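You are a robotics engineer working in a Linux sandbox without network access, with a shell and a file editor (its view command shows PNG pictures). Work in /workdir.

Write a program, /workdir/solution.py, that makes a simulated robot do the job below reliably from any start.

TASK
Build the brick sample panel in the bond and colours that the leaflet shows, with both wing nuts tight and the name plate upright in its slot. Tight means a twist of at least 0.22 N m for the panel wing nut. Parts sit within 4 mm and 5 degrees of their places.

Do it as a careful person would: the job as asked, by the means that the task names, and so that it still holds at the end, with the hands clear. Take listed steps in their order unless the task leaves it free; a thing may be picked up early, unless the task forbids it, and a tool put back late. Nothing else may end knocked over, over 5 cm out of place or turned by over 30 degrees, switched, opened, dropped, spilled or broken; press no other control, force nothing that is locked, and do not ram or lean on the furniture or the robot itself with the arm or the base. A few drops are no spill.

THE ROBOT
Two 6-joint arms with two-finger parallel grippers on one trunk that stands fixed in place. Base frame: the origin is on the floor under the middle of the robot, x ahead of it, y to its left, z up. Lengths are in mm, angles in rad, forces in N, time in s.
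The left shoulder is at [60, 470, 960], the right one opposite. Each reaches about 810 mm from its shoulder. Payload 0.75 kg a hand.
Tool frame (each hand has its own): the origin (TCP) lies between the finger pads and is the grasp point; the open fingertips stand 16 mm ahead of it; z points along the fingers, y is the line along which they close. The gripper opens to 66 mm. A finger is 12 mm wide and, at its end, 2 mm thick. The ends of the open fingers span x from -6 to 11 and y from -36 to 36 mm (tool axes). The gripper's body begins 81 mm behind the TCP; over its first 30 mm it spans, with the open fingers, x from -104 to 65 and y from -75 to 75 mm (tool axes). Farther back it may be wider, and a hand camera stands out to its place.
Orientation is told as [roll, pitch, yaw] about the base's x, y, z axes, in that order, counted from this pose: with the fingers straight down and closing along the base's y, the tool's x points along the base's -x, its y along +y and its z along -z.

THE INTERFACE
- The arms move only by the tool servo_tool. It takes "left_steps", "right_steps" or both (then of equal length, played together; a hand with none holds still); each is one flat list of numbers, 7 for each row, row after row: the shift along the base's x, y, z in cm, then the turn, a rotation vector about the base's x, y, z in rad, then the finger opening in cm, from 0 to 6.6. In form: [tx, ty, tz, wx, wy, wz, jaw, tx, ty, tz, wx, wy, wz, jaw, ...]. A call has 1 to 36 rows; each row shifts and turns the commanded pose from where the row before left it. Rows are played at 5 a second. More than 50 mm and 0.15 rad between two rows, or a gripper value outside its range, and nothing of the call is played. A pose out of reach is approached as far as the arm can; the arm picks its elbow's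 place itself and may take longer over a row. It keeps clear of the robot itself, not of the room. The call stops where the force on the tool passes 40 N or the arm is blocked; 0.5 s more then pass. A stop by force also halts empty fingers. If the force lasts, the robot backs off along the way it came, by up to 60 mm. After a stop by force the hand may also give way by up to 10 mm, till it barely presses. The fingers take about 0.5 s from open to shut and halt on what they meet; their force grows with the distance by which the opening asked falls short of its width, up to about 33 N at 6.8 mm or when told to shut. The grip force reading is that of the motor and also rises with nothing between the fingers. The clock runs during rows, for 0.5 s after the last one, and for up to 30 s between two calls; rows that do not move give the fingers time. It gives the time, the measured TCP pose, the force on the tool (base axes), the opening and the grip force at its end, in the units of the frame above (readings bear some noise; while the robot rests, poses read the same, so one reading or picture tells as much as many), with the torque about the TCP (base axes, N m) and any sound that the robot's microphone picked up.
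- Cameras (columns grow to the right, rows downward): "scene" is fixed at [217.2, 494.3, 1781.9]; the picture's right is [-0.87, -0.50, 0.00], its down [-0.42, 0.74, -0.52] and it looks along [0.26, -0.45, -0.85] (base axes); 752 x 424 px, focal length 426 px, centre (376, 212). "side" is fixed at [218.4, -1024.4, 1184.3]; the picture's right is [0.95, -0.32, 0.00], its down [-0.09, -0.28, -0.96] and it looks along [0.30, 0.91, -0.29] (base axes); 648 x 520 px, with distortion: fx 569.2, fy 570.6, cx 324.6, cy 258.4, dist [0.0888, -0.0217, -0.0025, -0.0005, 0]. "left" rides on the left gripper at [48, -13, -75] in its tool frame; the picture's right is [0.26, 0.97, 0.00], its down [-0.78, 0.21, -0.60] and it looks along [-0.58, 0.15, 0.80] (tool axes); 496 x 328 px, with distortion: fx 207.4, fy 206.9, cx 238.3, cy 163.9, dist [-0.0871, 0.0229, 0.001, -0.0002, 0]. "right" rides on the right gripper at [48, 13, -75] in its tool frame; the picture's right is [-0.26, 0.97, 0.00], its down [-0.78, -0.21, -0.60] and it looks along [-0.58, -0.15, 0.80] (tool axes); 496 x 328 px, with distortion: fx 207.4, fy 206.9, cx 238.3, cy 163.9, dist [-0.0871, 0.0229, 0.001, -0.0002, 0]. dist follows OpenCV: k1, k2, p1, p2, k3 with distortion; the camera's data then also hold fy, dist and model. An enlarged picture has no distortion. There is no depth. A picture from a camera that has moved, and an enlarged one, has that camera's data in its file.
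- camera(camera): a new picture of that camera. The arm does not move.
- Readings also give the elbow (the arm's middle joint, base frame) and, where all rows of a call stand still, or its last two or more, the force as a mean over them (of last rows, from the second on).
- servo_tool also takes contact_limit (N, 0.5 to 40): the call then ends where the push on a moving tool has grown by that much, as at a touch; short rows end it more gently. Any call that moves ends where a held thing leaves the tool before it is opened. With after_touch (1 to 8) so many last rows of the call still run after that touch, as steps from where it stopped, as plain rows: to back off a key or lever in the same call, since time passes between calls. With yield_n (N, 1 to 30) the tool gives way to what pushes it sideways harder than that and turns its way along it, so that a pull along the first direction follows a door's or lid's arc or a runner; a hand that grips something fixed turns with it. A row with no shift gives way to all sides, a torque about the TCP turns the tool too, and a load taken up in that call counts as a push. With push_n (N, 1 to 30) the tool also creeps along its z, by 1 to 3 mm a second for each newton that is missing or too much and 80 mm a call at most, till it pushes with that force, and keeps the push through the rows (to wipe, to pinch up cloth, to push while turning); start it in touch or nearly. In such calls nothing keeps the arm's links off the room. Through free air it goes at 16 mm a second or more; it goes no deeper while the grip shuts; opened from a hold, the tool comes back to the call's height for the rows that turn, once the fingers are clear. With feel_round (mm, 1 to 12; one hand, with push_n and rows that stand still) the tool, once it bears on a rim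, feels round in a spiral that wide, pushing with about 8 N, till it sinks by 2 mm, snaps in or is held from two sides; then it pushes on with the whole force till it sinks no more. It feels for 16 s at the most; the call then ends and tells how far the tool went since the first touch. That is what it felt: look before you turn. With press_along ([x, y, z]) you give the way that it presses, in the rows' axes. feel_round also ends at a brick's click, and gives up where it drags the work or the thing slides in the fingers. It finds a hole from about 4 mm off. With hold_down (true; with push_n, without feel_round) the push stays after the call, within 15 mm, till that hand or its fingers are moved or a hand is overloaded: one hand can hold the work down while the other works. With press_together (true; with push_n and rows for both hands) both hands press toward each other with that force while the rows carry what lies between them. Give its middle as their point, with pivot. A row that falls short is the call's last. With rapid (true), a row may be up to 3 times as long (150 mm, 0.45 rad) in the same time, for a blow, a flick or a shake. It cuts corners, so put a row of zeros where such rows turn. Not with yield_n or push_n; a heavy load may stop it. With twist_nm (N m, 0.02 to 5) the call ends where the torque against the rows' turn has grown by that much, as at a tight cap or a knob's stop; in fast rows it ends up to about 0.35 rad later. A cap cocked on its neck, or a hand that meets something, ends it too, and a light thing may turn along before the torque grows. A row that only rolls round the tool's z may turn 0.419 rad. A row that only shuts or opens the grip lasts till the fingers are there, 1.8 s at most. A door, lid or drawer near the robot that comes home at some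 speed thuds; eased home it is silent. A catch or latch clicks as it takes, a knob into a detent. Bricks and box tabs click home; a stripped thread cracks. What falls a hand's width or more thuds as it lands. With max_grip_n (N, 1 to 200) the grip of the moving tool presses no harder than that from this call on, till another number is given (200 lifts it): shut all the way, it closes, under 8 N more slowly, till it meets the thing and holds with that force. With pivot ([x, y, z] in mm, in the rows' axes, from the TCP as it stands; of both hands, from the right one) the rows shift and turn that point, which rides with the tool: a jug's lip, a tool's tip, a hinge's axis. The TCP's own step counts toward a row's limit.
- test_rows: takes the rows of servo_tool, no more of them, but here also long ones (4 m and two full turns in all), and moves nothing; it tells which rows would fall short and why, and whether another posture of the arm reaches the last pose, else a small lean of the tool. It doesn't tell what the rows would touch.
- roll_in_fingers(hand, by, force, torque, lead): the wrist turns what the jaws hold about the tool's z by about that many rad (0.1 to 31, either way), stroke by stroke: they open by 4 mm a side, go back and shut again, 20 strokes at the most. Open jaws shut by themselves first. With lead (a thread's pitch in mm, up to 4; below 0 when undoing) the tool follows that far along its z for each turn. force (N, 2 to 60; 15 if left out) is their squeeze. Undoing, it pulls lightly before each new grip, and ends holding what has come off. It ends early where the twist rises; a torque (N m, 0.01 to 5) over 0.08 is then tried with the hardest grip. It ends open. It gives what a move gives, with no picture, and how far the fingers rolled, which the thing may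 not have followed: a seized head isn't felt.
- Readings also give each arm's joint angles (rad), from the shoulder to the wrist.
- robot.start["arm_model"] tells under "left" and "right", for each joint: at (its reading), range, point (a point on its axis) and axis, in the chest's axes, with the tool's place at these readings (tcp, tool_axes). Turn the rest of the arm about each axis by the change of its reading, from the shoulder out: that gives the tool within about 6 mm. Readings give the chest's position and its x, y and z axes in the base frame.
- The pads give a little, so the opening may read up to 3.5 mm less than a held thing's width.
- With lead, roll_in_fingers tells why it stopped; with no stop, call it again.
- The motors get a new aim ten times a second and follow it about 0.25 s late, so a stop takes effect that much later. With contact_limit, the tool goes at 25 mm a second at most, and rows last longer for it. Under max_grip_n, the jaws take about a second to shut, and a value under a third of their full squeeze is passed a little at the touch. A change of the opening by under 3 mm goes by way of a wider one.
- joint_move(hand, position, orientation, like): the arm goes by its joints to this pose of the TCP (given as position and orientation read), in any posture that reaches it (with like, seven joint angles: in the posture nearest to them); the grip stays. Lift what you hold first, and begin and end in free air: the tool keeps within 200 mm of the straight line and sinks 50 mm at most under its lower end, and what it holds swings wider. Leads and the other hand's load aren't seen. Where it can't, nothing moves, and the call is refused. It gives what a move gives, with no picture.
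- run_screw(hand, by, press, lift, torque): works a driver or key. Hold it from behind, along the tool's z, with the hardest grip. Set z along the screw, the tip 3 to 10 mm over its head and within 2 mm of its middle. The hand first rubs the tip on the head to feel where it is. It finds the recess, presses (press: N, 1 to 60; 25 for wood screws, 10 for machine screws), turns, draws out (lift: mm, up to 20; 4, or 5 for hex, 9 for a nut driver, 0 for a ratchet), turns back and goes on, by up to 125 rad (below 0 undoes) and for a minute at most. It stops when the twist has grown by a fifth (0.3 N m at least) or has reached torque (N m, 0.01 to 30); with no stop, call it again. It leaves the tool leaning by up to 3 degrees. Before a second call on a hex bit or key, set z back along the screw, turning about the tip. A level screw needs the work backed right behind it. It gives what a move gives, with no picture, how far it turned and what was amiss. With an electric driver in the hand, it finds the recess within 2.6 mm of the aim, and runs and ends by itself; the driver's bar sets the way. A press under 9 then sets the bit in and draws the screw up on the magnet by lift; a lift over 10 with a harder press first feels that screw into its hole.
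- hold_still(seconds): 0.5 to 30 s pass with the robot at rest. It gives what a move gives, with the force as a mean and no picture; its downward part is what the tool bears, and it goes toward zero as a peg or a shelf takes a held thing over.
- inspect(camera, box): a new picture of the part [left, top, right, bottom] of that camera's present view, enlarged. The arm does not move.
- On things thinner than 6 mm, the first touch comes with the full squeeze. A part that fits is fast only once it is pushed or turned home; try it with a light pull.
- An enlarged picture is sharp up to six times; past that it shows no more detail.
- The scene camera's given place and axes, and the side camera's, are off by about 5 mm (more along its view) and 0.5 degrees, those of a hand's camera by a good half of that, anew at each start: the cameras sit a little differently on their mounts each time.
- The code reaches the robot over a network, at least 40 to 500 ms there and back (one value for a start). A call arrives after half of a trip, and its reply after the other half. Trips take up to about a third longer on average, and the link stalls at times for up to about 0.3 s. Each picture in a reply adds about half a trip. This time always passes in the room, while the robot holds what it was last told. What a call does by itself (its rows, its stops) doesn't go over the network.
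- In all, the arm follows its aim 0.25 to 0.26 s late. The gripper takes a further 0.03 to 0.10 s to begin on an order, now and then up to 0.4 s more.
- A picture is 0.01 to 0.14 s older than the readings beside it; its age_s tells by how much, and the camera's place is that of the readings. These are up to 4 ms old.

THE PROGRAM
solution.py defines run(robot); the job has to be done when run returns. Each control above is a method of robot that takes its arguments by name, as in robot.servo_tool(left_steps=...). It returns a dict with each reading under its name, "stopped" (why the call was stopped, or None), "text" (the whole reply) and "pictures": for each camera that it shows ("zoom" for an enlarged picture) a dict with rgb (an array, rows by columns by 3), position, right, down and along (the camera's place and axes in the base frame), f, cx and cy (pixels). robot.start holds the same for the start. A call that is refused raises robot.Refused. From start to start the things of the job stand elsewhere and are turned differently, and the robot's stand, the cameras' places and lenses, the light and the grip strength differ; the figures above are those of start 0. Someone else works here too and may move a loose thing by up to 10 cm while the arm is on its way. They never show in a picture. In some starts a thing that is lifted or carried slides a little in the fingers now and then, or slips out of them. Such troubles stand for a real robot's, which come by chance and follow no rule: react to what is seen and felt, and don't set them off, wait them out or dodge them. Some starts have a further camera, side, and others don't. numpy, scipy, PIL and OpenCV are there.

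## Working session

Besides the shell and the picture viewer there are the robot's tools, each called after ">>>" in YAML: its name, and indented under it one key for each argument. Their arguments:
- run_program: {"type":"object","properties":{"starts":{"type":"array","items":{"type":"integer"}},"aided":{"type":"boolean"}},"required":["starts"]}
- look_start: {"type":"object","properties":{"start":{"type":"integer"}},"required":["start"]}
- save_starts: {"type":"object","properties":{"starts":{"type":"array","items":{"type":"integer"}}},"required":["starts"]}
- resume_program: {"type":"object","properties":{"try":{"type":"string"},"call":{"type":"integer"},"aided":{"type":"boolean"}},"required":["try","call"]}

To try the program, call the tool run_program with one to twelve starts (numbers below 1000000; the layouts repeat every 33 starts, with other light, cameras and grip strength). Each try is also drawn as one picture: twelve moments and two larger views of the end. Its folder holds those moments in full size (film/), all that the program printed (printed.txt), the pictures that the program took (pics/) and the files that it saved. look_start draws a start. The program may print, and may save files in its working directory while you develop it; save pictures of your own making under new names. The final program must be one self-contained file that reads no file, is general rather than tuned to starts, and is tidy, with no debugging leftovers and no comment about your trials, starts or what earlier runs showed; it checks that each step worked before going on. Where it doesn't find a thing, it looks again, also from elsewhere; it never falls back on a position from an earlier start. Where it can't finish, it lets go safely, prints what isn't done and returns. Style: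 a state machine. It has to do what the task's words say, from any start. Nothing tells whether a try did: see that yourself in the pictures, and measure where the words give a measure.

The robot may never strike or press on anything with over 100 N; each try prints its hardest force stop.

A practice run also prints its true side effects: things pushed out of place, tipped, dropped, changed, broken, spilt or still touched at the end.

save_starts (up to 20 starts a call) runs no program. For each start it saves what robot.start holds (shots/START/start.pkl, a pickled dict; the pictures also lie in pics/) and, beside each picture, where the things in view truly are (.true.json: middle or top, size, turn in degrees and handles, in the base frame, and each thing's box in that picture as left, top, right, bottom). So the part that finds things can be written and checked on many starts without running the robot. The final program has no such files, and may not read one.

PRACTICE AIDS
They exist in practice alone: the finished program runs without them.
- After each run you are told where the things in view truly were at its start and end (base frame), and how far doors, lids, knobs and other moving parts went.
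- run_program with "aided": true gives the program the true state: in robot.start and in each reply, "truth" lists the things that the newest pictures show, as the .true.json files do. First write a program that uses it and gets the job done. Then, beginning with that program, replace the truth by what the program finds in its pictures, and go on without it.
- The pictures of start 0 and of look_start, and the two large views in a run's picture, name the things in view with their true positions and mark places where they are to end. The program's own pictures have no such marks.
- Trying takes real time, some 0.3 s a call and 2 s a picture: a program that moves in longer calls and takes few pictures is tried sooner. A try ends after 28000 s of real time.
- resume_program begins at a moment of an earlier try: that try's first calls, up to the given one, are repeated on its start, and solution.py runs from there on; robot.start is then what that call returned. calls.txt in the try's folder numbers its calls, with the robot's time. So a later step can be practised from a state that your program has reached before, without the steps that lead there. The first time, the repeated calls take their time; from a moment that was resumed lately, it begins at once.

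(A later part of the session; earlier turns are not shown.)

View /workdir/v/a.png

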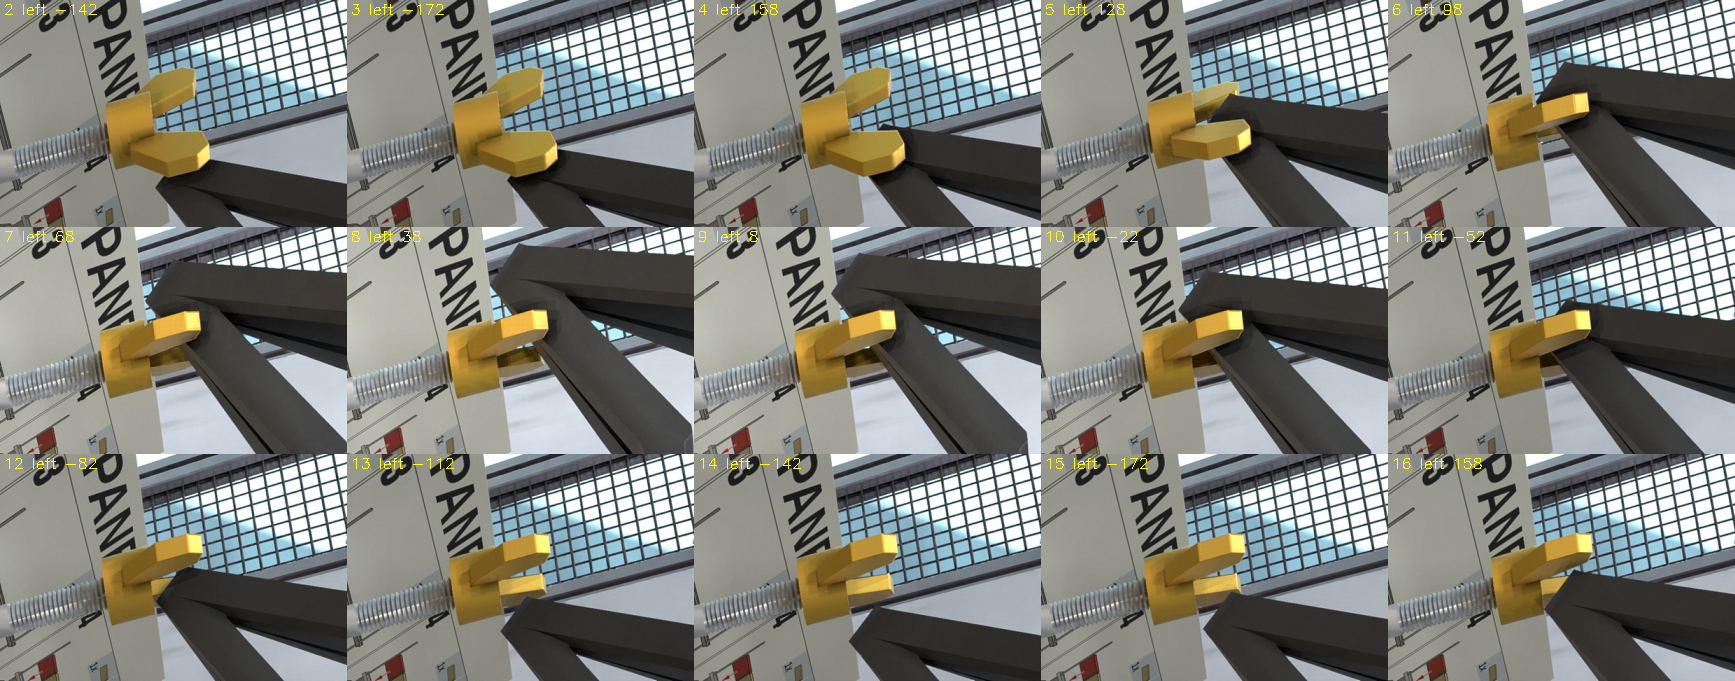

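```bash
cd /workdir && ls && wc -l src/*.py *.py && cat src/00_head.py src/10_geometry.py src/20_shapes.py
```

```text
__pycache__
dev.py
lg
lib.py
mont.py
old
pics
runs
shots
show.py
solution.py
src
start0
t1.py
v
   16 src/00_head.py
   73 src/10_geometry.py
  136 src/20_shapes.py
  130 src/30_vision.py
  101 src/40_world.py
  173 src/50_hand.py
   31 src/60_moves.py
   79 dev.py
    9 lib.py
   18 mont.py
   11 show.py
   17 solution.py
   11 t1.py
  805 total
"""Builds the brick sample panel: four courses of slips between joint rails, the name plate and two wing nuts.

One Kalman filter holds the errors of both arms, of the cameras and of every part's pose; each picture is matched
against the edges of simple solid models and corrects all of them at once. The job itself is a state machine.
Lengths are in mm and angles in rad. Poses are 4 x 4 matrices. A part's frame has y along its length and z up,
with the origin in the middle of its underside.
"""
import functools
import itertools

import cv2
import numpy as np
from scipy.ndimage import gaussian_filter1d
from scipy.spatial import ConvexHull
from scipy.spatial.distance import cdist
from scipy.spatial.transform import Rotation
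# Geometry and the arms' kinematics
DEG=np.pi/180
EX,EY,EZ=np.eye(3)
SIDE={'left':1,'right':-1}
DOWN=np.diag([-1.,1.,-1.])
FLANGE=np.array([[0.,0.,1.],[0.,1.,0.],[-1.,0.,0.]])
UPPER_ARM,UPPER_ARM_SKEW,FOREARM,WRIST_TO_TCP=np.hypot(60,300),np.arctan2(60,300),300.,200.
JOINT_LOW=np.array([-3.,-1.75,0.5,-2.95,0.17,-2.95])
JOINT_HIGH=np.array([3.,1.19,3.,2.95,2.1,2.95])

def rx(a):
    c,s=np.cos(a),np.sin(a); return np.array([[1,0,0],[0,c,-s],[0,s,c]])
def ry(a):
    c,s=np.cos(a),np.sin(a); return np.array([[c,0,s],[0,1,0],[-s,0,c]])
def rz(a):
    c,s=np.cos(a),np.sin(a); return np.array([[c,-s,0],[s,c,0],[0,0,1]])
def rotation(vector): return cv2.Rodrigues(np.array(vector,float))[0]
def rotation_vector(R): return Rotation.from_matrix(R).as_rotvec()
def norm(v,axis=-1): return np.linalg.norm(v,axis=axis)
def unit(v): return np.asarray(v,float)/(norm(v)[...,None]+1e-12)
def wrap(angle,period=2*np.pi): return (angle+period/2)%period-period/2
def frame(R=np.eye(3),p=(0,0,0)):
    T=np.eye(4); T[:3,:3]=R; T[:3,3]=p; return T
def place(x,y,z,yaw=0.): return frame(rz(yaw),(x,y,z))
def inverse(T): return frame(T[:3,:3].T,-T[:3,:3].T@T[:3,3])
def apply(T,points): return np.asarray(points,float)@T[:3,:3].T+T[:3,3]
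def shifted(T,shift): return frame(T[:3,:3],T[:3,3]+shift)
def turned(T,R,centre): return frame(R@T[:3,:3],R@(T[:3,3]-centre)+centre)
def yaw_of(T): return np.arctan2(-T[0,1],T[1,1])
def tilt_of(T): return np.arccos(np.clip(T[2,2],-1,1))
def axes(z,y):
    """The rotation with this z axis and with its y axis nearest to y."""
    z=unit(z); y=unit(y-z*np.dot(y,z)); return np.column_stack([np.cross(y,z),y,z])
def difference(A,B):
    """The shift and the turn that lead from pose A to pose B, in base axes."""
    return np.r_[B[:3,3]-A[:3,3],rotation_vector(B[:3,:3]@A[:3,:3].T)]
def between(A,B,step,turn):
    """Even steps from pose A to pose B."""
    d=difference(A,B); count=int(max(1,np.ceil(norm(d[:3])/step),np.ceil(norm(d[3:])/turn)))
    return [frame(rotation(d[3:]*t)@A[:3,:3],A[:3,3]+d[:3]*t) for t in np.arange(1,count+1)/count]
def adjoint(T):
    """Maps a small shift and turn in T's own axes to a twist about the base's origin."""
    R=T[:3,:3]; return np.block([[R,np.cross(T[:3,3],R.T).T],[np.zeros((3,3)),R]])
def shoulder(side): return np.array([60.,470.*side,960.])
def chain(side,q):
    """The tool's pose, the joints' axes and a point on each axis."""
    R=rz(-side*q[0]); directions=[-side*EZ,R[:,1],R[:,1]]
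    R=R@ry(q[1]); elbow=shoulder(side)+R@[60,0,300]
    R=R@ry(q[2]-np.pi/2); wrist=elbow+FOREARM*R[:,0]; directions.append(-side*R[:,0])
    R=R@rx(-side*q[3]); directions.append(R[:,1])
    R=R@ry(q[4]); directions.append(-side*R[:,0])
    tool=frame(R@rx(-side*q[5])@FLANGE,wrist+WRIST_TO_TCP*R[:,0])
    return tool,np.array(directions),np.array([shoulder(side),shoulder(side),elbow,wrist,wrist,wrist])
def joint_angles(side,T):
    """The joint angles that give a tool pose with the elbow up and the wrist bent one way; nan beyond reach."""
    w=T[:3,3]-WRIST_TO_TCP*T[:3,2]-shoulder(side); d=norm(w)
    if not 50<d<UPPER_ARM+FOREARM: return np.full(6,np.nan)
    azimuth,elevation=np.arctan2(w[1],w[0]),np.arctan2(w[2],np.hypot(w[0],w[1]))
    lift=np.pi/2-elevation-np.arccos((UPPER_ARM**2+d*d-FOREARM**2)/(2*UPPER_ARM*d))-UPPER_ARM_SKEW
    bend=np.pi-np.arccos((UPPER_ARM**2+FOREARM**2-d*d)/(2*UPPER_ARM*FOREARM))+UPPER_ARM_SKEW
    M=(rz(azimuth)@ry(lift+bend-np.pi/2)).T@T[:3,:3]@FLANGE.T
    return np.array([-side*azimuth,lift,bend,-side*np.arctan2(M[1,0],-M[2,0]),np.arccos(np.clip(M[0,0],-1,1)),-side*np.arctan2(M[0,1],M[0,2])])
def gravity(side,q,load):
    """The torque in N m that the arm's weight and a load in kg put on each joint."""
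    T,directions,points=chain(side,q); torque=np.zeros(6)
    for mass,at,count in ((0.8,(points[0]+2*points[2])/3,2),(0.75,(points[2]+points[3])/2,3),(0.85,apply(T,[8,0,-105]),6),(load,T[:3,3],6)):
        arm=at-points[:count]
        torque[:count]+=9.81e-3*mass*(arm[:,0]*directions[:count,1]-arm[:,1]*directions[:count,0])
    return torque
def camera_mount(side):
    """A hand camera's nominal pose in the tool frame."""
    along=unit([-0.577,0.153*side,0.802])
    return frame(axes(along,np.cross(along,[0.256*side,0.9666,0])),[48.3,-12.8*side,-74.7])
# Solid models of the parts and of the gripper
TABLE_Z=740.
FULL,HALF,SLIP_HEIGHT,SLIP_THICK=203.,101.5,57.,20.
RAIL_LENGTH,RAIL_WIDTH,WEB,LIP=445.,27.2,6.,3.5
ROD_Y,ROD_TOP,CHANNEL_FLOOR,FOOT_THICK=208.4,280.,14.,5.5
SLOT_X,SLOT_TOP,SLOT_WIDTH,SLOT_LENGTH,BLOCK_WIDTH,BLOCK_LENGTH=-48.,18.,5.5,102.,15.5,112.
PLATE_LENGTH,PLATE_HEIGHT,PLATE_THICK,HOLDER_FLOOR,HOLDER_TOP=100.,46.,4.,5.,17.
HUB_RADIUS,HUB_HEIGHT,NUT_HEIGHT,WING_THICK=8.1,11.5,23.,3.9
TIP_Z,TIP_X0,TIP_X1,ROOT_X0,ROOT_X1,TIP_THICK,ROOT_THICK=16.,-1.8,9.,-8.,15.,1.,18.
COLOURS=dict(table=(185,160,120),steel=(150,150,150),dark=(70,70,74),brown=(120,76,60),red=(190,66,44),buff=(190,165,115),mortar=(150,150,148),brass=(190,150,40),yellow=(200,170,35),wood=(170,140,100),hole=(35,33,32),paper=(185,185,172),black=(30,30,32),unknown=(128,128,128))
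PAINT={name:number for number,name in enumerate(COLOURS)}
LOG_COLOURS=np.log(np.array(list(COLOURS.values()),float)+10)
MOST_PLANES=10

class Shape:
    """Convex solids that hide and block things, the edges that pictures are matched on, and balls that fill it."""
    def __init__(self): self.planes=[]; self.paints=[]; self.corners=[]; self.edges=[]; self.balls=[]
    def hull(self,corners,paint):
        planes=np.unique(ConvexHull(corners).equations.round(3),axis=0)
        self.planes.append(np.vstack([planes,np.tile(planes[:1],(MOST_PLANES-len(planes),1))]))
        self.paints.append(PAINT[paint]); self.corners+=list(corners)
        return self
    def edge(self,start,end,face1,face2,radius=0.,weight=1.,sides=(-1,-1)):
        """An edge between two faces, rounded with a radius. With equal faces it is the outline of a round bar."""
        self.edges.append(np.r_[start,end,unit(face1),unit(face2),radius,weight,sides]); return self
    def box(self,low,high,paint,radius=0.,weights=(1,1,1),skip=()):
        """A box; weights are for its edges along x, y and z, and skip names faces (axis, 0 or 1) without edges."""
        self.hull(list(itertools.product(*zip(low,high))),paint)
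        inner=np.array([low,high],float)+[[radius],[-radius]]
        for axis,i,j in itertools.product(range(3),(0,1),(0,1)):
            u,v=(axis+1)%3,(axis+2)%3
            if weights[axis] and (u,i) not in skip and (v,j) not in skip:
                ends=inner.copy(); ends[:,u],ends[:,v]=inner[i,u],inner[j,v]
                self.edge(*ends,np.eye(3)[u]*(2*i-1),np.eye(3)[v]*(2*j-1),radius,weights[axis])
        return self
    def block(self,low,high,paint): return self.box(low,high,paint,weights=(0,0,0))
    def post(self,x,y,bottom,top,radius,paint):
        self.hull([[x+radius*np.cos(a),y+radius*np.sin(a),z] for a in np.arange(8)*np.pi/4 for z in (bottom,top)],paint)
        return self.edge([x,y,bottom],[x,y,top],EZ,EZ,radius).edge([x,y,top],[x,y,bottom],EZ,EZ,radius)
    def marking(self,corners,inner,outer,weight=1.):
        """An anticlockwise outline on a face that looks up."""
        for start,end in zip(corners,np.roll(corners,-1,0)):
            self.edge(start,end,EZ+[0,1e-3,0],EZ,0,weight,(PAINT[inner],PAINT[outer]))
        return self
    def rim(self,centre,radius,up,weight=1.):
        """The edge at one end of an upright cylinder."""
        corners=circle(centre,radius,10)
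        for start,end in zip(corners,np.roll(corners,-1,0)): self.edge(start,end,up*EZ,(start+end)/2-centre,0,weight)
        return self
    def fill(self,low,high,radius):
        rows=[np.linspace(a+radius,b-radius,int(np.ceil((b-a-2*radius)/(1.3*radius)))+1) if b-a>2*radius else [(a+b)/2] for a,b in zip(low,high)]
        self.balls+=[[*centre,radius] for centre in itertools.product(*rows)]; return self
    def done(self):
        self.planes,self.paints,self.edges=np.array(self.planes,np.float32),np.array(self.paints),np.array(self.edges).reshape(-1,16)
        self.low,self.high,self.balls=np.min(self.corners,0),np.max(self.corners,0),np.array(self.balls).reshape(-1,4)
        return self

def circle(centre,radius,count=8):
    """A polygon whose sides' middles lie about on the circle."""
    a=np.arange(count)*2*np.pi/count
    return np.array(centre)+radius/np.cos(0.85*np.pi/count)*np.column_stack([np.cos(a),np.sin(a),0*a])
def slip_shape(colour,length):
    end=length/2; shape=Shape().box([-10,4.5-end,0],[10,end-4.5,SLIP_HEIGHT],colour,1.2,(0.7,1,0.7))
    shape.box([-8.8,-end,1],[8.8,5-end,SLIP_HEIGHT-1],'mortar',1.5,(0.5,0,0.5),[(1,1)])
    shape.box([-8.8,end-5,1],[8.8,end,SLIP_HEIGHT-1],'mortar',1.5,(0.5,0,0.5),[(1,0)])
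    return shape.fill([-10,-end,0],[10,end,SLIP_HEIGHT],10)
def add_channel(shape,bottom,top,lips_below):
    """A rail's web with its lips."""
    end,side=RAIL_LENGTH/2,RAIL_WIDTH/2; shape.block([-side,-end,bottom],[side,end,top],'steel')
    for k in (-1,1):
        for z,up,lip in ((top,1,LIP),(bottom,-1,LIP*lips_below)):
            if lip: shape.hull([[k*x,y,z+up*h] for x,h in ((10.8,0),(side,0),(side,lip),(side-1,lip)) for y in (-end,end)],'steel')
            shape.edge([k*side,-end,z+up*lip],[k*side,end,z+up*lip],k*EX,up*EZ)
            shape.edge([-side,k*end,z],[side,k*end,z],k*EY,up*EZ)
        for j in (-1,1): shape.edge([j*side,k*end,bottom-LIP*lips_below],[j*side,k*end,top+LIP],j*EX,k*EY)
    return shape
def rail_shape():
    shape=add_channel(Shape(),LIP,LIP+WEB,True)
    for k in (-1,1): shape.marking(circle([0,k*ROD_Y,LIP+WEB],4.5),'hole','steel',1.5)
    return shape.fill([-RAIL_WIDTH/2,-RAIL_LENGTH/2,0],[RAIL_WIDTH/2,RAIL_LENGTH/2,WEB+2*LIP],9)
def add_pocket(shape,x,bottom,top,paint,weight):
    """A block with a slot for the name plate."""
    shape.box([x-BLOCK_WIDTH/2,-BLOCK_LENGTH/2,bottom],[x+BLOCK_WIDTH/2,BLOCK_LENGTH/2,top],paint,0,(weight,)*3)
    return shape.marking(np.array([[-1,-1,0],[1,-1,0],[1,1,0],[-1,1,0]])*[SLOT_WIDTH/2,SLOT_LENGTH/2,0]+[x,0,top],'hole',paint,2*weight*(paint=='dark'))
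def base_shape():
    shape=Shape().box([-60.5,-239.5,0],[29,239.5,FOOT_THICK],'dark',0,(1,1,0),[(2,0)])
    add_channel(shape,FOOT_THICK,CHANNEL_FLOOR,False); add_pocket(shape,SLOT_X,FOOT_THICK,SLOT_TOP,'dark',0.4)
    for k in (-1,1):
        shape.post(0,k*ROD_Y,CHANNEL_FLOOR,ROD_TOP,4,'steel').marking(circle([-40.5,k*220,7],5),'steel','dark',0.6)
        shape.rim(np.array([0,k*ROD_Y,ROD_TOP]),3,1,0.5)
    return shape
def surroundings_shape():
    """The table and the leaflet's stand, in the frame of the panel's base."""
    board=np.array([[35,-110,0],[35,-470,0],[135,-470,290],[135,-110,290]],float)
    shape=Shape().block([-380,-600,-25],[230,600,0],'table')
    return shape.hull(np.vstack([board,board+[3,0,0],[[150,-110,0],[150,-470,0]]]),'paper')
def plate_shape():
    low,high=[-PLATE_THICK/2,-PLATE_LENGTH/2,0],[PLATE_THICK/2,PLATE_LENGTH/2,PLATE_HEIGHT]
    return Shape().box(low,high,'yellow',0.4,(0.5,1,1)).fill(low,high,5)
def nut_shape():
    shape=Shape().post(0,0,0,HUB_HEIGHT,HUB_RADIUS,'brass').rim(HUB_HEIGHT*EZ,HUB_RADIUS,1).rim(0*EZ,HUB_RADIUS,-1)
    shape.marking(circle(HUB_HEIGHT*EZ,4.4),'unknown','brass',0.7)
    outline=np.array([[0,7.8,4.6],[0,20,13.7],[0,20,20],[0,17,NUT_HEIGHT],[0,11,NUT_HEIGHT],[0,6.3,12]])
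    for wing in (outline,outline@rz(np.pi)):
        shape.hull(np.vstack([wing+WING_THICK/2*EX,wing-WING_THICK/2*EX]),'brass')
        for start,end,k in ((a,b,k) for a,b in zip(wing,wing[1:]) for k in (-1,1)):
            outward=np.cross(end-start,EX)*np.sign(wing[0,1])
            shape.edge(start+k*WING_THICK/2*EX,end+k*WING_THICK/2*EX,k*EX,outward)
    return shape.fill([-8,-20,0],[8,20,NUT_HEIGHT],8)
def finger_shape(k):
    """The finger on the tool's side k, with its pad at y = 0."""
    def section(z,x0,x1,thick): return [[x0,0,z],[x1,0,z],[x1,k*thick,z],[x0,k*thick,z]]
    tip,root=section(TIP_Z,TIP_X0,TIP_X1,TIP_THICK),section(-20,ROOT_X0,ROOT_X1,ROOT_THICK)
    middle,knuckle=section(-36,-12,20,27),section(-50,-14,22,48)
    shape=Shape().hull(tip+root,'black').hull(root+middle,'black').hull(middle+knuckle,'black').hull(knuckle+section(-75,-14,22,48),'black')
    faces=np.array([[-1,0,0.15],[0,-k,0],[1,0,0.15],[0,k,0.48]])
    for i in range(4): shape.edge(tip[i],root[i],faces[i],faces[(i+1)%4])
    shape.edge(tip[0],tip[1],faces[1],EZ,0,2).edge(tip[2],tip[3],faces[3],EZ,0,2)
    for z,radius in ((14,2),(9,3),(2,4.5),(-7,6.5),(-18,9),(-32,13)):
        shape.balls+=[[3.5+x*max(0,9-0.22*z-radius),k*radius,z,radius] for x in (-1,1)]
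    return shape.fill([-12,min(0,k*46),-70],[20,max(0,k*46),-38],15)
def gripper_shape():
    shape=Shape()
    for low,high,radius in (([-24,-76,-102],[28,76,-74],13),([-104,-24,-140],[-45,24,-90],16),([-45,-32,-160],[28,32,-102],22),([-25,-30,-225],[25,30,-160],27)):
        shape.block(low,high,'black').fill(low,high,radius)
    return shape.fill([38,-22,-98],[70,22,-68],14)

@functools.lru_cache(None)
def shape_of(kind):
    """The model of a kind of thing; a slip's kind is its size and colour, as in 'full red'."""
    size,_,colour=kind.partition(' ')
    if size in ('full','half'): return slip_shape(colour,FULL if size=='full' else HALF).done()
    makers={'rail':rail_shape,'base':base_shape,'surroundings':surroundings_shape,'plate':plate_shape,'nut':nut_shape,'gripper':gripper_shape,
        'holder':lambda:add_pocket(Shape(),0,0,HOLDER_TOP,'wood',0.7),'finger -':lambda:finger_shape(-1),'finger +':lambda:finger_shape(1),
        'limb':lambda:Shape().block([-32,-32,-20],[32,32,320],'black')}
    return makers[kind]().done()
```

```bash
cd /workdir && cat src/30_vision.py src/40_world.py
```

```text
# Matching the models' edges to a picture
class View:
    """A picture with its lens. Normal coordinates are x / z and y / z in the camera's frame."""
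    def __init__(self,picture):
        self.rgb=picture['rgb'].astype(np.float32); self.size=np.array(self.rgb.shape[1::-1])
        self.f=np.array([picture['f'],picture.get('fy',picture['f'])],float)
        self.centre=np.array([picture['cx'],picture['cy']],float)-0.5
        self.distortion=picture.get('dist')
        self.told=frame(axes(picture['along'],np.array(picture['down'])),picture['position'])
        self.low,self.high=(self.normal(np.array([[u,self.centre[1]],[self.centre[0],v]])).diagonal() for u,v in ((0,0),self.size))
    def pixel(self,n):
        if self.distortion is not None:
            k1,k2,p1,p2,k3=self.distortion[:5]; x,y=n[...,0],n[...,1]; r=x*x+y*y; gain=1+r*(k1+r*(k2+r*k3))
            n=np.stack([x*gain+2*p1*x*y+p2*(r+2*x*x),y*gain+p1*(r+2*y*y)+2*p2*x*y],-1)
        return n*self.f+self.centre
    def normal(self,pixels):
        n=(pixels-self.centre)/self.f
        for _ in range(0 if self.distortion is None else 12): n=n+(pixels-self.pixel(n))/self.f
        return n
    def project(self,eye,points):
        X=(np.asarray(points,float)-eye[:3,3])@eye[:3,:3]
        return self.pixel(np.clip(X[...,:2]/np.maximum(X[...,2:],1e-3),-2,2))
    def rays(self,eye,pixels):
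        n=self.normal(np.asarray(pixels,float)); return np.concatenate([n,np.ones(n.shape[:-1]+(1,))],-1)@eye[:3,:3].T
    def inside(self,pixels,margin=0): return ((pixels>=margin)&(pixels<=self.size-1-margin)).all(-1)
    def sample(self,pixels):
        count=pixels.size//2; grid=np.zeros((-(-max(count,1)//1024)*1024,2),np.float32); grid[:count]=pixels.reshape(-1,2)
        colours=cv2.remap(self.rgb,grid.reshape(-1,1024,2),None,cv2.INTER_LINEAR,borderMode=cv2.BORDER_REPLICATE)
        return colours.reshape(-1,3)[:count].reshape(pixels.shape[:-1]+(3,))

def cast(scene,origin,rays):
    """For each ray into a scene of (shape, pose) pairs: the depth, the paint and the number of what it hits first."""
    depth=np.full(len(rays),np.inf,np.float32); paint=np.full(len(rays),PAINT['unknown']); owner=np.full(len(rays),-1)
    rays=rays.astype(np.float32)
    for number,(shape,T) in enumerate(scene):
        start=((origin-T[:3,3])@T[:3,:3]).astype(np.float32); local=rays@T[:3,:3].astype(np.float32); local[local==0]=1e-9
        t0,t1=(shape.low-start)/local,(shape.high-start)/local
        near_by=np.nonzero(np.maximum(np.minimum(t0,t1).max(1),0)<np.maximum(t0,t1).min(1))[0]
        if not len(near_by): continue
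        planes=shape.planes.reshape(-1,4); slope=local[near_by]@planes[:,:3].T; slope[slope==0]=1e-9
        t=(-(planes[:,:3]@start+planes[:,3])/slope).reshape(len(near_by),-1,MOST_PLANES); slope=slope.reshape(t.shape)
        enter,leave=np.where(slope<0,t,-np.inf).max(2),np.where(slope>0,t,np.inf).min(2)
        enter[(enter>leave)|(enter<0)]=np.inf; first=enter.min(1); nearer=first<depth[near_by]; hit=near_by[nearer]
        depth[hit],paint[hit],owner[hit]=first[nearer],shape.paints[enter.argmin(1)[nearer]],number
    return depth,paint,owner

def edges_in_view(view,eye,scene,wanted):
    """The wanted things' edges that face the camera, cut to the picture: their table rows and their ends in the camera's frame."""
    table=[]
    for number in wanted:
        shape,T=scene[number]; E,R=shape.edges,T[:3,:3].T
        table.append(np.column_stack([apply(T,E[:,:3]),apply(T,E[:,3:6]),E[:,6:9]@R,E[:,9:12]@R,E[:,12:],np.full(len(E),number),np.arange(len(E))]))
    table=np.vstack(table); A,B,face1,face2,radius=table[:,:3],table[:,3:6],table[:,6:9],table[:,9:12],table[:,12]
    to_eye=eye[:3,3]-A; across=unit(np.cross(B-A,to_eye)); ridge=unit(face1+face2)
    front1,front2,bar=(face1*to_eye).sum(1)>radius,(face2*to_eye).sum(1)>radius,(face1==face2).all(1)
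    outline=across*np.where(bar,1,np.sign((across*ridge).sum(1)))[:,None]
    bulge=np.where((front1&front2&~bar)[:,None],ridge,outline)*radius[:,None]
    A,B=(A+bulge-eye[:3,3])@eye[:3,:3],(B+bulge-eye[:3,3])@eye[:3,:3]
    first,last=np.zeros(len(table)),np.ones(len(table))
    for wall in ([0,0,1,-15],[1,0,-view.low[0],0],[-1,0,view.high[0],0],[0,1,-view.low[1],0],[0,-1,view.high[1],0]):
        a,b=A@wall[:3]+wall[3],B@wall[:3]+wall[3]; t=a/np.where(a==b,1e-9,a-b)
        first=np.where(a<0,np.maximum(first,np.where(b<0,2,t)),first); last=np.where(b<0,np.minimum(last,t),last)
    keep=(front1|front2|bar)&(last>first)&(table[:,13]>0)
    return table[keep],(A+(B-A)*first[:,None])[keep],(A+(B-A)*last[:,None])[keep]

class Pieces:
    """Short visible pieces of the wanted things' edges, with the paints that the models have on their two sides."""
    def __init__(self,view,eye,scene,wanted,length=12):
        table,A,B=edges_in_view(view,eye,scene,wanted)
        a,b=A[:,:2]/A[:,2:],B[:,:2]/B[:,2:]; size=norm(b-a)*view.f[0]
        count=np.where(size>1.5,np.maximum(1,np.round(size/length)),0).astype(int); e=np.repeat(np.arange(len(table)),count)
        along=(np.arange(len(e))-np.repeat(np.cumsum(count)-count,count)+0.5)/count[e]
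        middle=a[e]+(b-a)[e]*along[:,None]; half=(b-a)[e]/count[e,None]*0.4; z=1/((1-along)/A[e,2]+along/B[e,2])
        across=unit(np.column_stack([-half[:,1],half[:,0]])); aside=2*across/view.f[0]
        probes=np.stack([middle-half,middle+half,middle-aside,middle+aside]).reshape(-1,2)
        depth,paint,owner=(found.reshape(4,-1) for found in cast(scene,eye[:3,3],np.column_stack([probes,np.ones(len(probes))])@eye[:3,:3].T))
        slack=2+np.abs(z*z*(1/B[e,2]-1/A[e,2]))/count[e]*0.5+0.01*z; foreign=owner[2:]!=table[e,16]
        sides=np.where(table[e,14:15]>=0,table[e,14:16],paint[2:].T).astype(int)
        keep=(depth[:2]>z-slack).all(0)&view.inside(view.pixel(middle),3)&~(sides==PAINT['black']).all(1)
        keep&=~(foreign&((paint[2:]==PAINT['black'])|(depth[2:]<0.9*z-slack-12))).any(0)
        self.view,self.eye,self.middle,self.half,self.across,self.sides=view,eye,middle[keep],half[keep],across[keep],sides[keep]
        self.depth,self.owner,self.edge=z[keep],table[e,16][keep].astype(int),table[e,17][keep].astype(int)
        self.weight=(table[e,13]*np.minimum(1,size[e]/count[e]/length)**0.5)[keep]
        self.points=apply(eye,np.column_stack([self.middle,np.ones(len(self.depth))])*self.depth[:,None])
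    def __len__(self): return len(self.depth)
    def response(self,centre=np.zeros(3)):
        """By how many pixels each piece moves across itself for a small shift and turn about centre."""
        push=np.column_stack([self.across,-(self.across*self.middle).sum(1)])*self.view.f[0]/self.depth[:,None]@self.eye[:3,:3].T
        return np.hstack([push,np.cross(self.points-centre,push)])
    def steps(self,reach,count):
        """The best fitting steps in colour across each piece: their offsets in pixels and their merits."""
        view=self.view; offsets=np.arange(-reach-4,reach+5)
        across=offsets[:,None,None]*self.across[:,None,None]/view.f[0]
        pixels=view.pixel(self.middle[:,None,None]+across+np.linspace(-1,1,5)[:,None]*self.half[:,None,None])
        profile=view.sample(pixels).mean(2); slope=gaussian_filter1d(profile,0.9,axis=1,order=1); level=gaussian_filter1d(profile,4,axis=1)+15
        light=(slope*unit(level)).sum(-1); strength=np.sqrt(light**2+9*norm(slope-light[...,None]*unit(level))**2)/norm(level)
        shades=tints(np.log(profile+10)); seen=shades[:,6:-2]-shades[:,2:-6]
        expected=tints(LOG_COLOURS[self.sides[:,1]]-LOG_COLOURS[self.sides[:,0]])
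        unknown=(self.sides==PAINT['unknown']).any(1)&(self.sides!=PAINT['black']).all(1)
        sure=np.where(unknown,0,np.clip(norm(expected)/0.25-0.3,0,1))[:,None]
        fit=sure*np.clip(1.1*(unit(seen)*unit(expected)[:,None]).sum(-1)+0.2,0.03,1)+(1-sure)*0.6
        a,b,c=strength[:,3:-5],strength[:,4:-4],strength[:,5:-3]
        peak=(b>a)&(b>=c)&view.inside(pixels[:,4:-4,2],1)
        merit=peak*fit*b*b/(b*b+0.03**2)*(0.7+0.3*np.minimum(b/0.15,1))
        at=offsets[4:-4]+np.clip(0.5*(a-c)/np.minimum(a-2*b+c,-1e-9),-0.5,0.5); best=np.argsort(-merit,axis=1)[:,:count]
        return np.take_along_axis(at,best,1),np.take_along_axis(merit,best,1)

def tints(log_colour):
    """A log colour as its brightness, which counts less, and two tints."""
    return np.stack([0.45*log_colour.mean(-1),log_colour[...,0]-log_colour[...,1],log_colour[...,1]-log_colour[...,2]],-1)
def matches(at,merit,moved=0.,width=0.9):
    """How well each piece lies on a step after it has moved."""
    return (merit*np.exp(-0.5*((at-np.asarray(moved)[...,None])/width)**2)).max(-1)
def fit(J,at,merit,weight,prior,widths,starts=1):
    """The x, unit normal about prior, that moves the pieces by J x onto steps, and its information matrix."""
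    size=J.shape[1]; X=np.zeros((1,size))
    if starts>1:
        random=np.random.default_rng(0)
        X=np.vstack([X,prior+random.standard_normal((60*starts,size))*random.uniform(0.3,1.3,(60*starts,1))])
        reach=int(np.abs(at).max())+3; some=random.random(len(J))<250/len(J)
        table=matches(at[some],merit[some],np.arange(-reach,reach+1.)[:,None],widths[0]); table=(table-table.mean(0))*weight[some]
        score=table[np.clip(np.rint(X@J[some].T).astype(int)+reach,0,2*reach),np.arange(some.sum())].sum(1)
        X=X[np.r_[0,np.argsort(-score)[:starts-1]]]
    for width in widths:
        miss=at-(X@J.T)[:,:,None]; share=merit*np.exp(-0.5*(miss/width)**2); total=share.sum(2)
        gain=weight/(total+0.12)/(width**2+0.3)/3
        information=(J.T*(total*gain)[:,None])@J+np.eye(size)
        X=X+np.linalg.solve(information,(((share*miss).sum(2)*gain)@J+prior-X)[...,None])[...,0]
    best=np.argmax(matches(at,merit,X@J.T,max(widths[-1],0.9))@weight-0.5*norm(X-prior)**2)
    return X[best],information[best]
# What is known about the room
class Trouble(Exception):
    """A step did not work out."""

class Body:
    """A thing or a camera at an uncertain pose in its parent's frame, or in the base frame if it has no parent."""
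    def __init__(self,world,kind,offset,doubt=None,parent=None):
        self.world,self.kind,self.offset,self.parent=world,kind,offset,parent
        self.slot=None if doubt is None else world.reserve(doubt); self.match=None
    @property
    def shape(self): return shape_of(self.kind)
    @property
    def local(self):
        if self.slot is None: return self.offset
        error=self.world.mean[self.slot]; return self.offset@frame(rotation(error[3:]),error[:3])
    @property
    def pose(self): return self.local if self.parent is None else self.parent.pose@self.local
    def jacobian(self):
        J=np.zeros((6,len(self.world.mean))) if self.parent is None else self.parent.jacobian()
        if self.slot is not None: J[:,self.slot]=adjoint(self.pose)
        return J
    def put(self,pose,doubt,parent=None):
        """Takes the thing to be at this pose in the base frame, and to ride with parent from now on."""
        self.parent,self.offset=parent,pose if parent is None else inverse(parent.pose)@pose
        self.world.forget(self.slot,0,doubt)
    def loosen(self,doubt): self.world.forget(self.slot,1,doubt)

def doubt_of(shift,turn):
    """Standard deviations along and about a body's own axes, given in mm and degrees."""
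    return np.r_[np.broadcast_to(shift,3),np.broadcast_to(turn,3)*DEG]
def lying(shift,turn): return doubt_of((shift,shift,0.15),(0.1,0.03,turn))

class World:
    """The robot's last readings and a Kalman filter over the errors of the arms, the cameras and the things."""
    def __init__(self,robot):
        self.robot,self.readings=robot,robot.start
        self.mean,self.cov,self.things=np.zeros(0),np.zeros((0,0)),[]
        self.lenses={name:View(picture) for name,picture in robot.start['pictures'].items()}
        self.hands={name:Hand(self,name) for name in SIDE}
        self.cameras={name:self.hands[name].camera if name in SIDE else Body(self,'camera',lens.told,doubt_of((5,5,8),0.5)) for name,lens in self.lenses.items()}
    def call(self,control,**arguments):
        reply=getattr(self.robot,control)(**arguments)
        if 'left_position' in reply: self.readings=reply
        dbg.called(self,control,arguments,reply)
        return reply
    def reserve(self,doubt):
        slot=slice(len(self.mean),len(self.mean)+len(doubt))
        self.mean,self.cov=np.pad(self.mean,(0,len(doubt))),np.pad(self.cov,(0,len(doubt)))
        self.forget(slot,0,doubt)
        return slot
    def forget(self,slot,keep,doubt):
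        self.mean[slot]*=keep; self.cov[slot]*=keep; self.cov[:,slot]*=keep; self.cov[slot,slot]+=np.diag(np.square(doubt))
    def add(self,kind,pose,doubt,parent=None):
        self.things.append(Body(self,kind,pose,doubt,parent)); return self.things[-1]
    def bodies(self): return self.things+[part for hand in self.hands.values() for part in hand.parts()]
    def scene(self): return [(body.shape,body.pose) for body in self.bodies()]
    def picture(self,name,at=None,span=None):
        """A camera's picture; given a point and a span in mm, it is enlarged to about that much around the point."""
        lens,eye=self.lenses[name],self.cameras[name].pose
        zoom=1 if at is None else min(6,lens.size[1]*norm(at-eye[:3,3])/lens.f[1]/span)
        if zoom<1.2: return View(self.call('camera',camera=name)['pictures'][name])
        half=lens.size/zoom/2; middle=np.clip(lens.project(eye,at),half,lens.size-half)
        return View(self.call('inspect',camera=name,box=[int(v) for v in np.r_[middle-half,middle+half]])['pictures']['zoom'])
    def look(self,name,at=None,span=None):
        view=self.picture(name,at,span); self.learn(name,view); return view
    def learn(self,name,view,only=None):
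        """Corrects the filter by a picture and notes in each thing's match how well it lies on the picture's edges."""
        camera,bodies=self.cameras[name],self.bodies()
        for hand in self.hands.values(): hand.drift()
        for thing in self.things:
            if thing.slot is not None: thing.loosen(doubt_of(0.05,0.01))
        wanted=[i for i,body in enumerate(bodies) if (body in only if only else not body.kind.startswith('finger') or body.parent.free())]
        start,root=self.mean.copy(),np.linalg.cholesky(self.cov+1e-13*np.eye(len(self.mean))); x=np.zeros(len(start))
        quality,information=0.,None
        for widths in (None,[2,1.5,1.2,1,0.8],[1.2,0.9,0.7,0.7]):
            pieces=Pieces(view,camera.pose,self.scene(),wanted)
            if len(pieces)<6: break
            response,J,eye=pieces.response(),np.zeros((len(pieces),len(x))),camera.jacobian()
            for i in set(pieces.owner): J[pieces.owner==i]=response[pieces.owner==i]@((bodies[i].jacobian()-eye)@root)
            if widths is None:
                spread=np.percentile(norm(J),90); at,merit=pieces.steps(int(np.clip(2.5*spread+3,6,50)),8)
                main=np.linalg.svd(J,full_matrices=False)[2][:18]
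                step=fit(J@main.T,at,merit,pieces.weight,np.zeros(len(main)),[2.5,2.5,2,2,1.6,1.3,1],20 if spread>2.5 else 4)[0]@main
            else:
                at,merit=pieces.steps(6,3); step,information=fit(J,at,merit,pieces.weight,-x,widths)
            x=x+step; self.mean=start+root@x; match=matches(at,merit,J@step); quality=np.average(match,weights=pieces.weight)
        for thing in self.things: thing.match=None
        if information is None or quality<0.25: self.mean=start
        else:
            self.cov=root@np.linalg.solve(information,root.T); self.cov=(self.cov+self.cov.T)/2
            for i in set(pieces.owner):
                own=pieces.owner==i
                if own.sum()>=6: bodies[i].match=np.average(match[own],weights=pieces.weight[own])
        dbg.learnt(self,name,view,start,quality,len(pieces),norm(x))
        return quality
    def obstacles(self,hand,ignore=()):
        """The planes of all solids that a hand must keep clear of."""
        planes=[]
        for thing in self.things:
            if thing.parent is not hand and thing not in ignore: planes.append(thing.shape.planes@inverse(thing.pose))
        return np.vstack(planes).astype(np.float32)
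```

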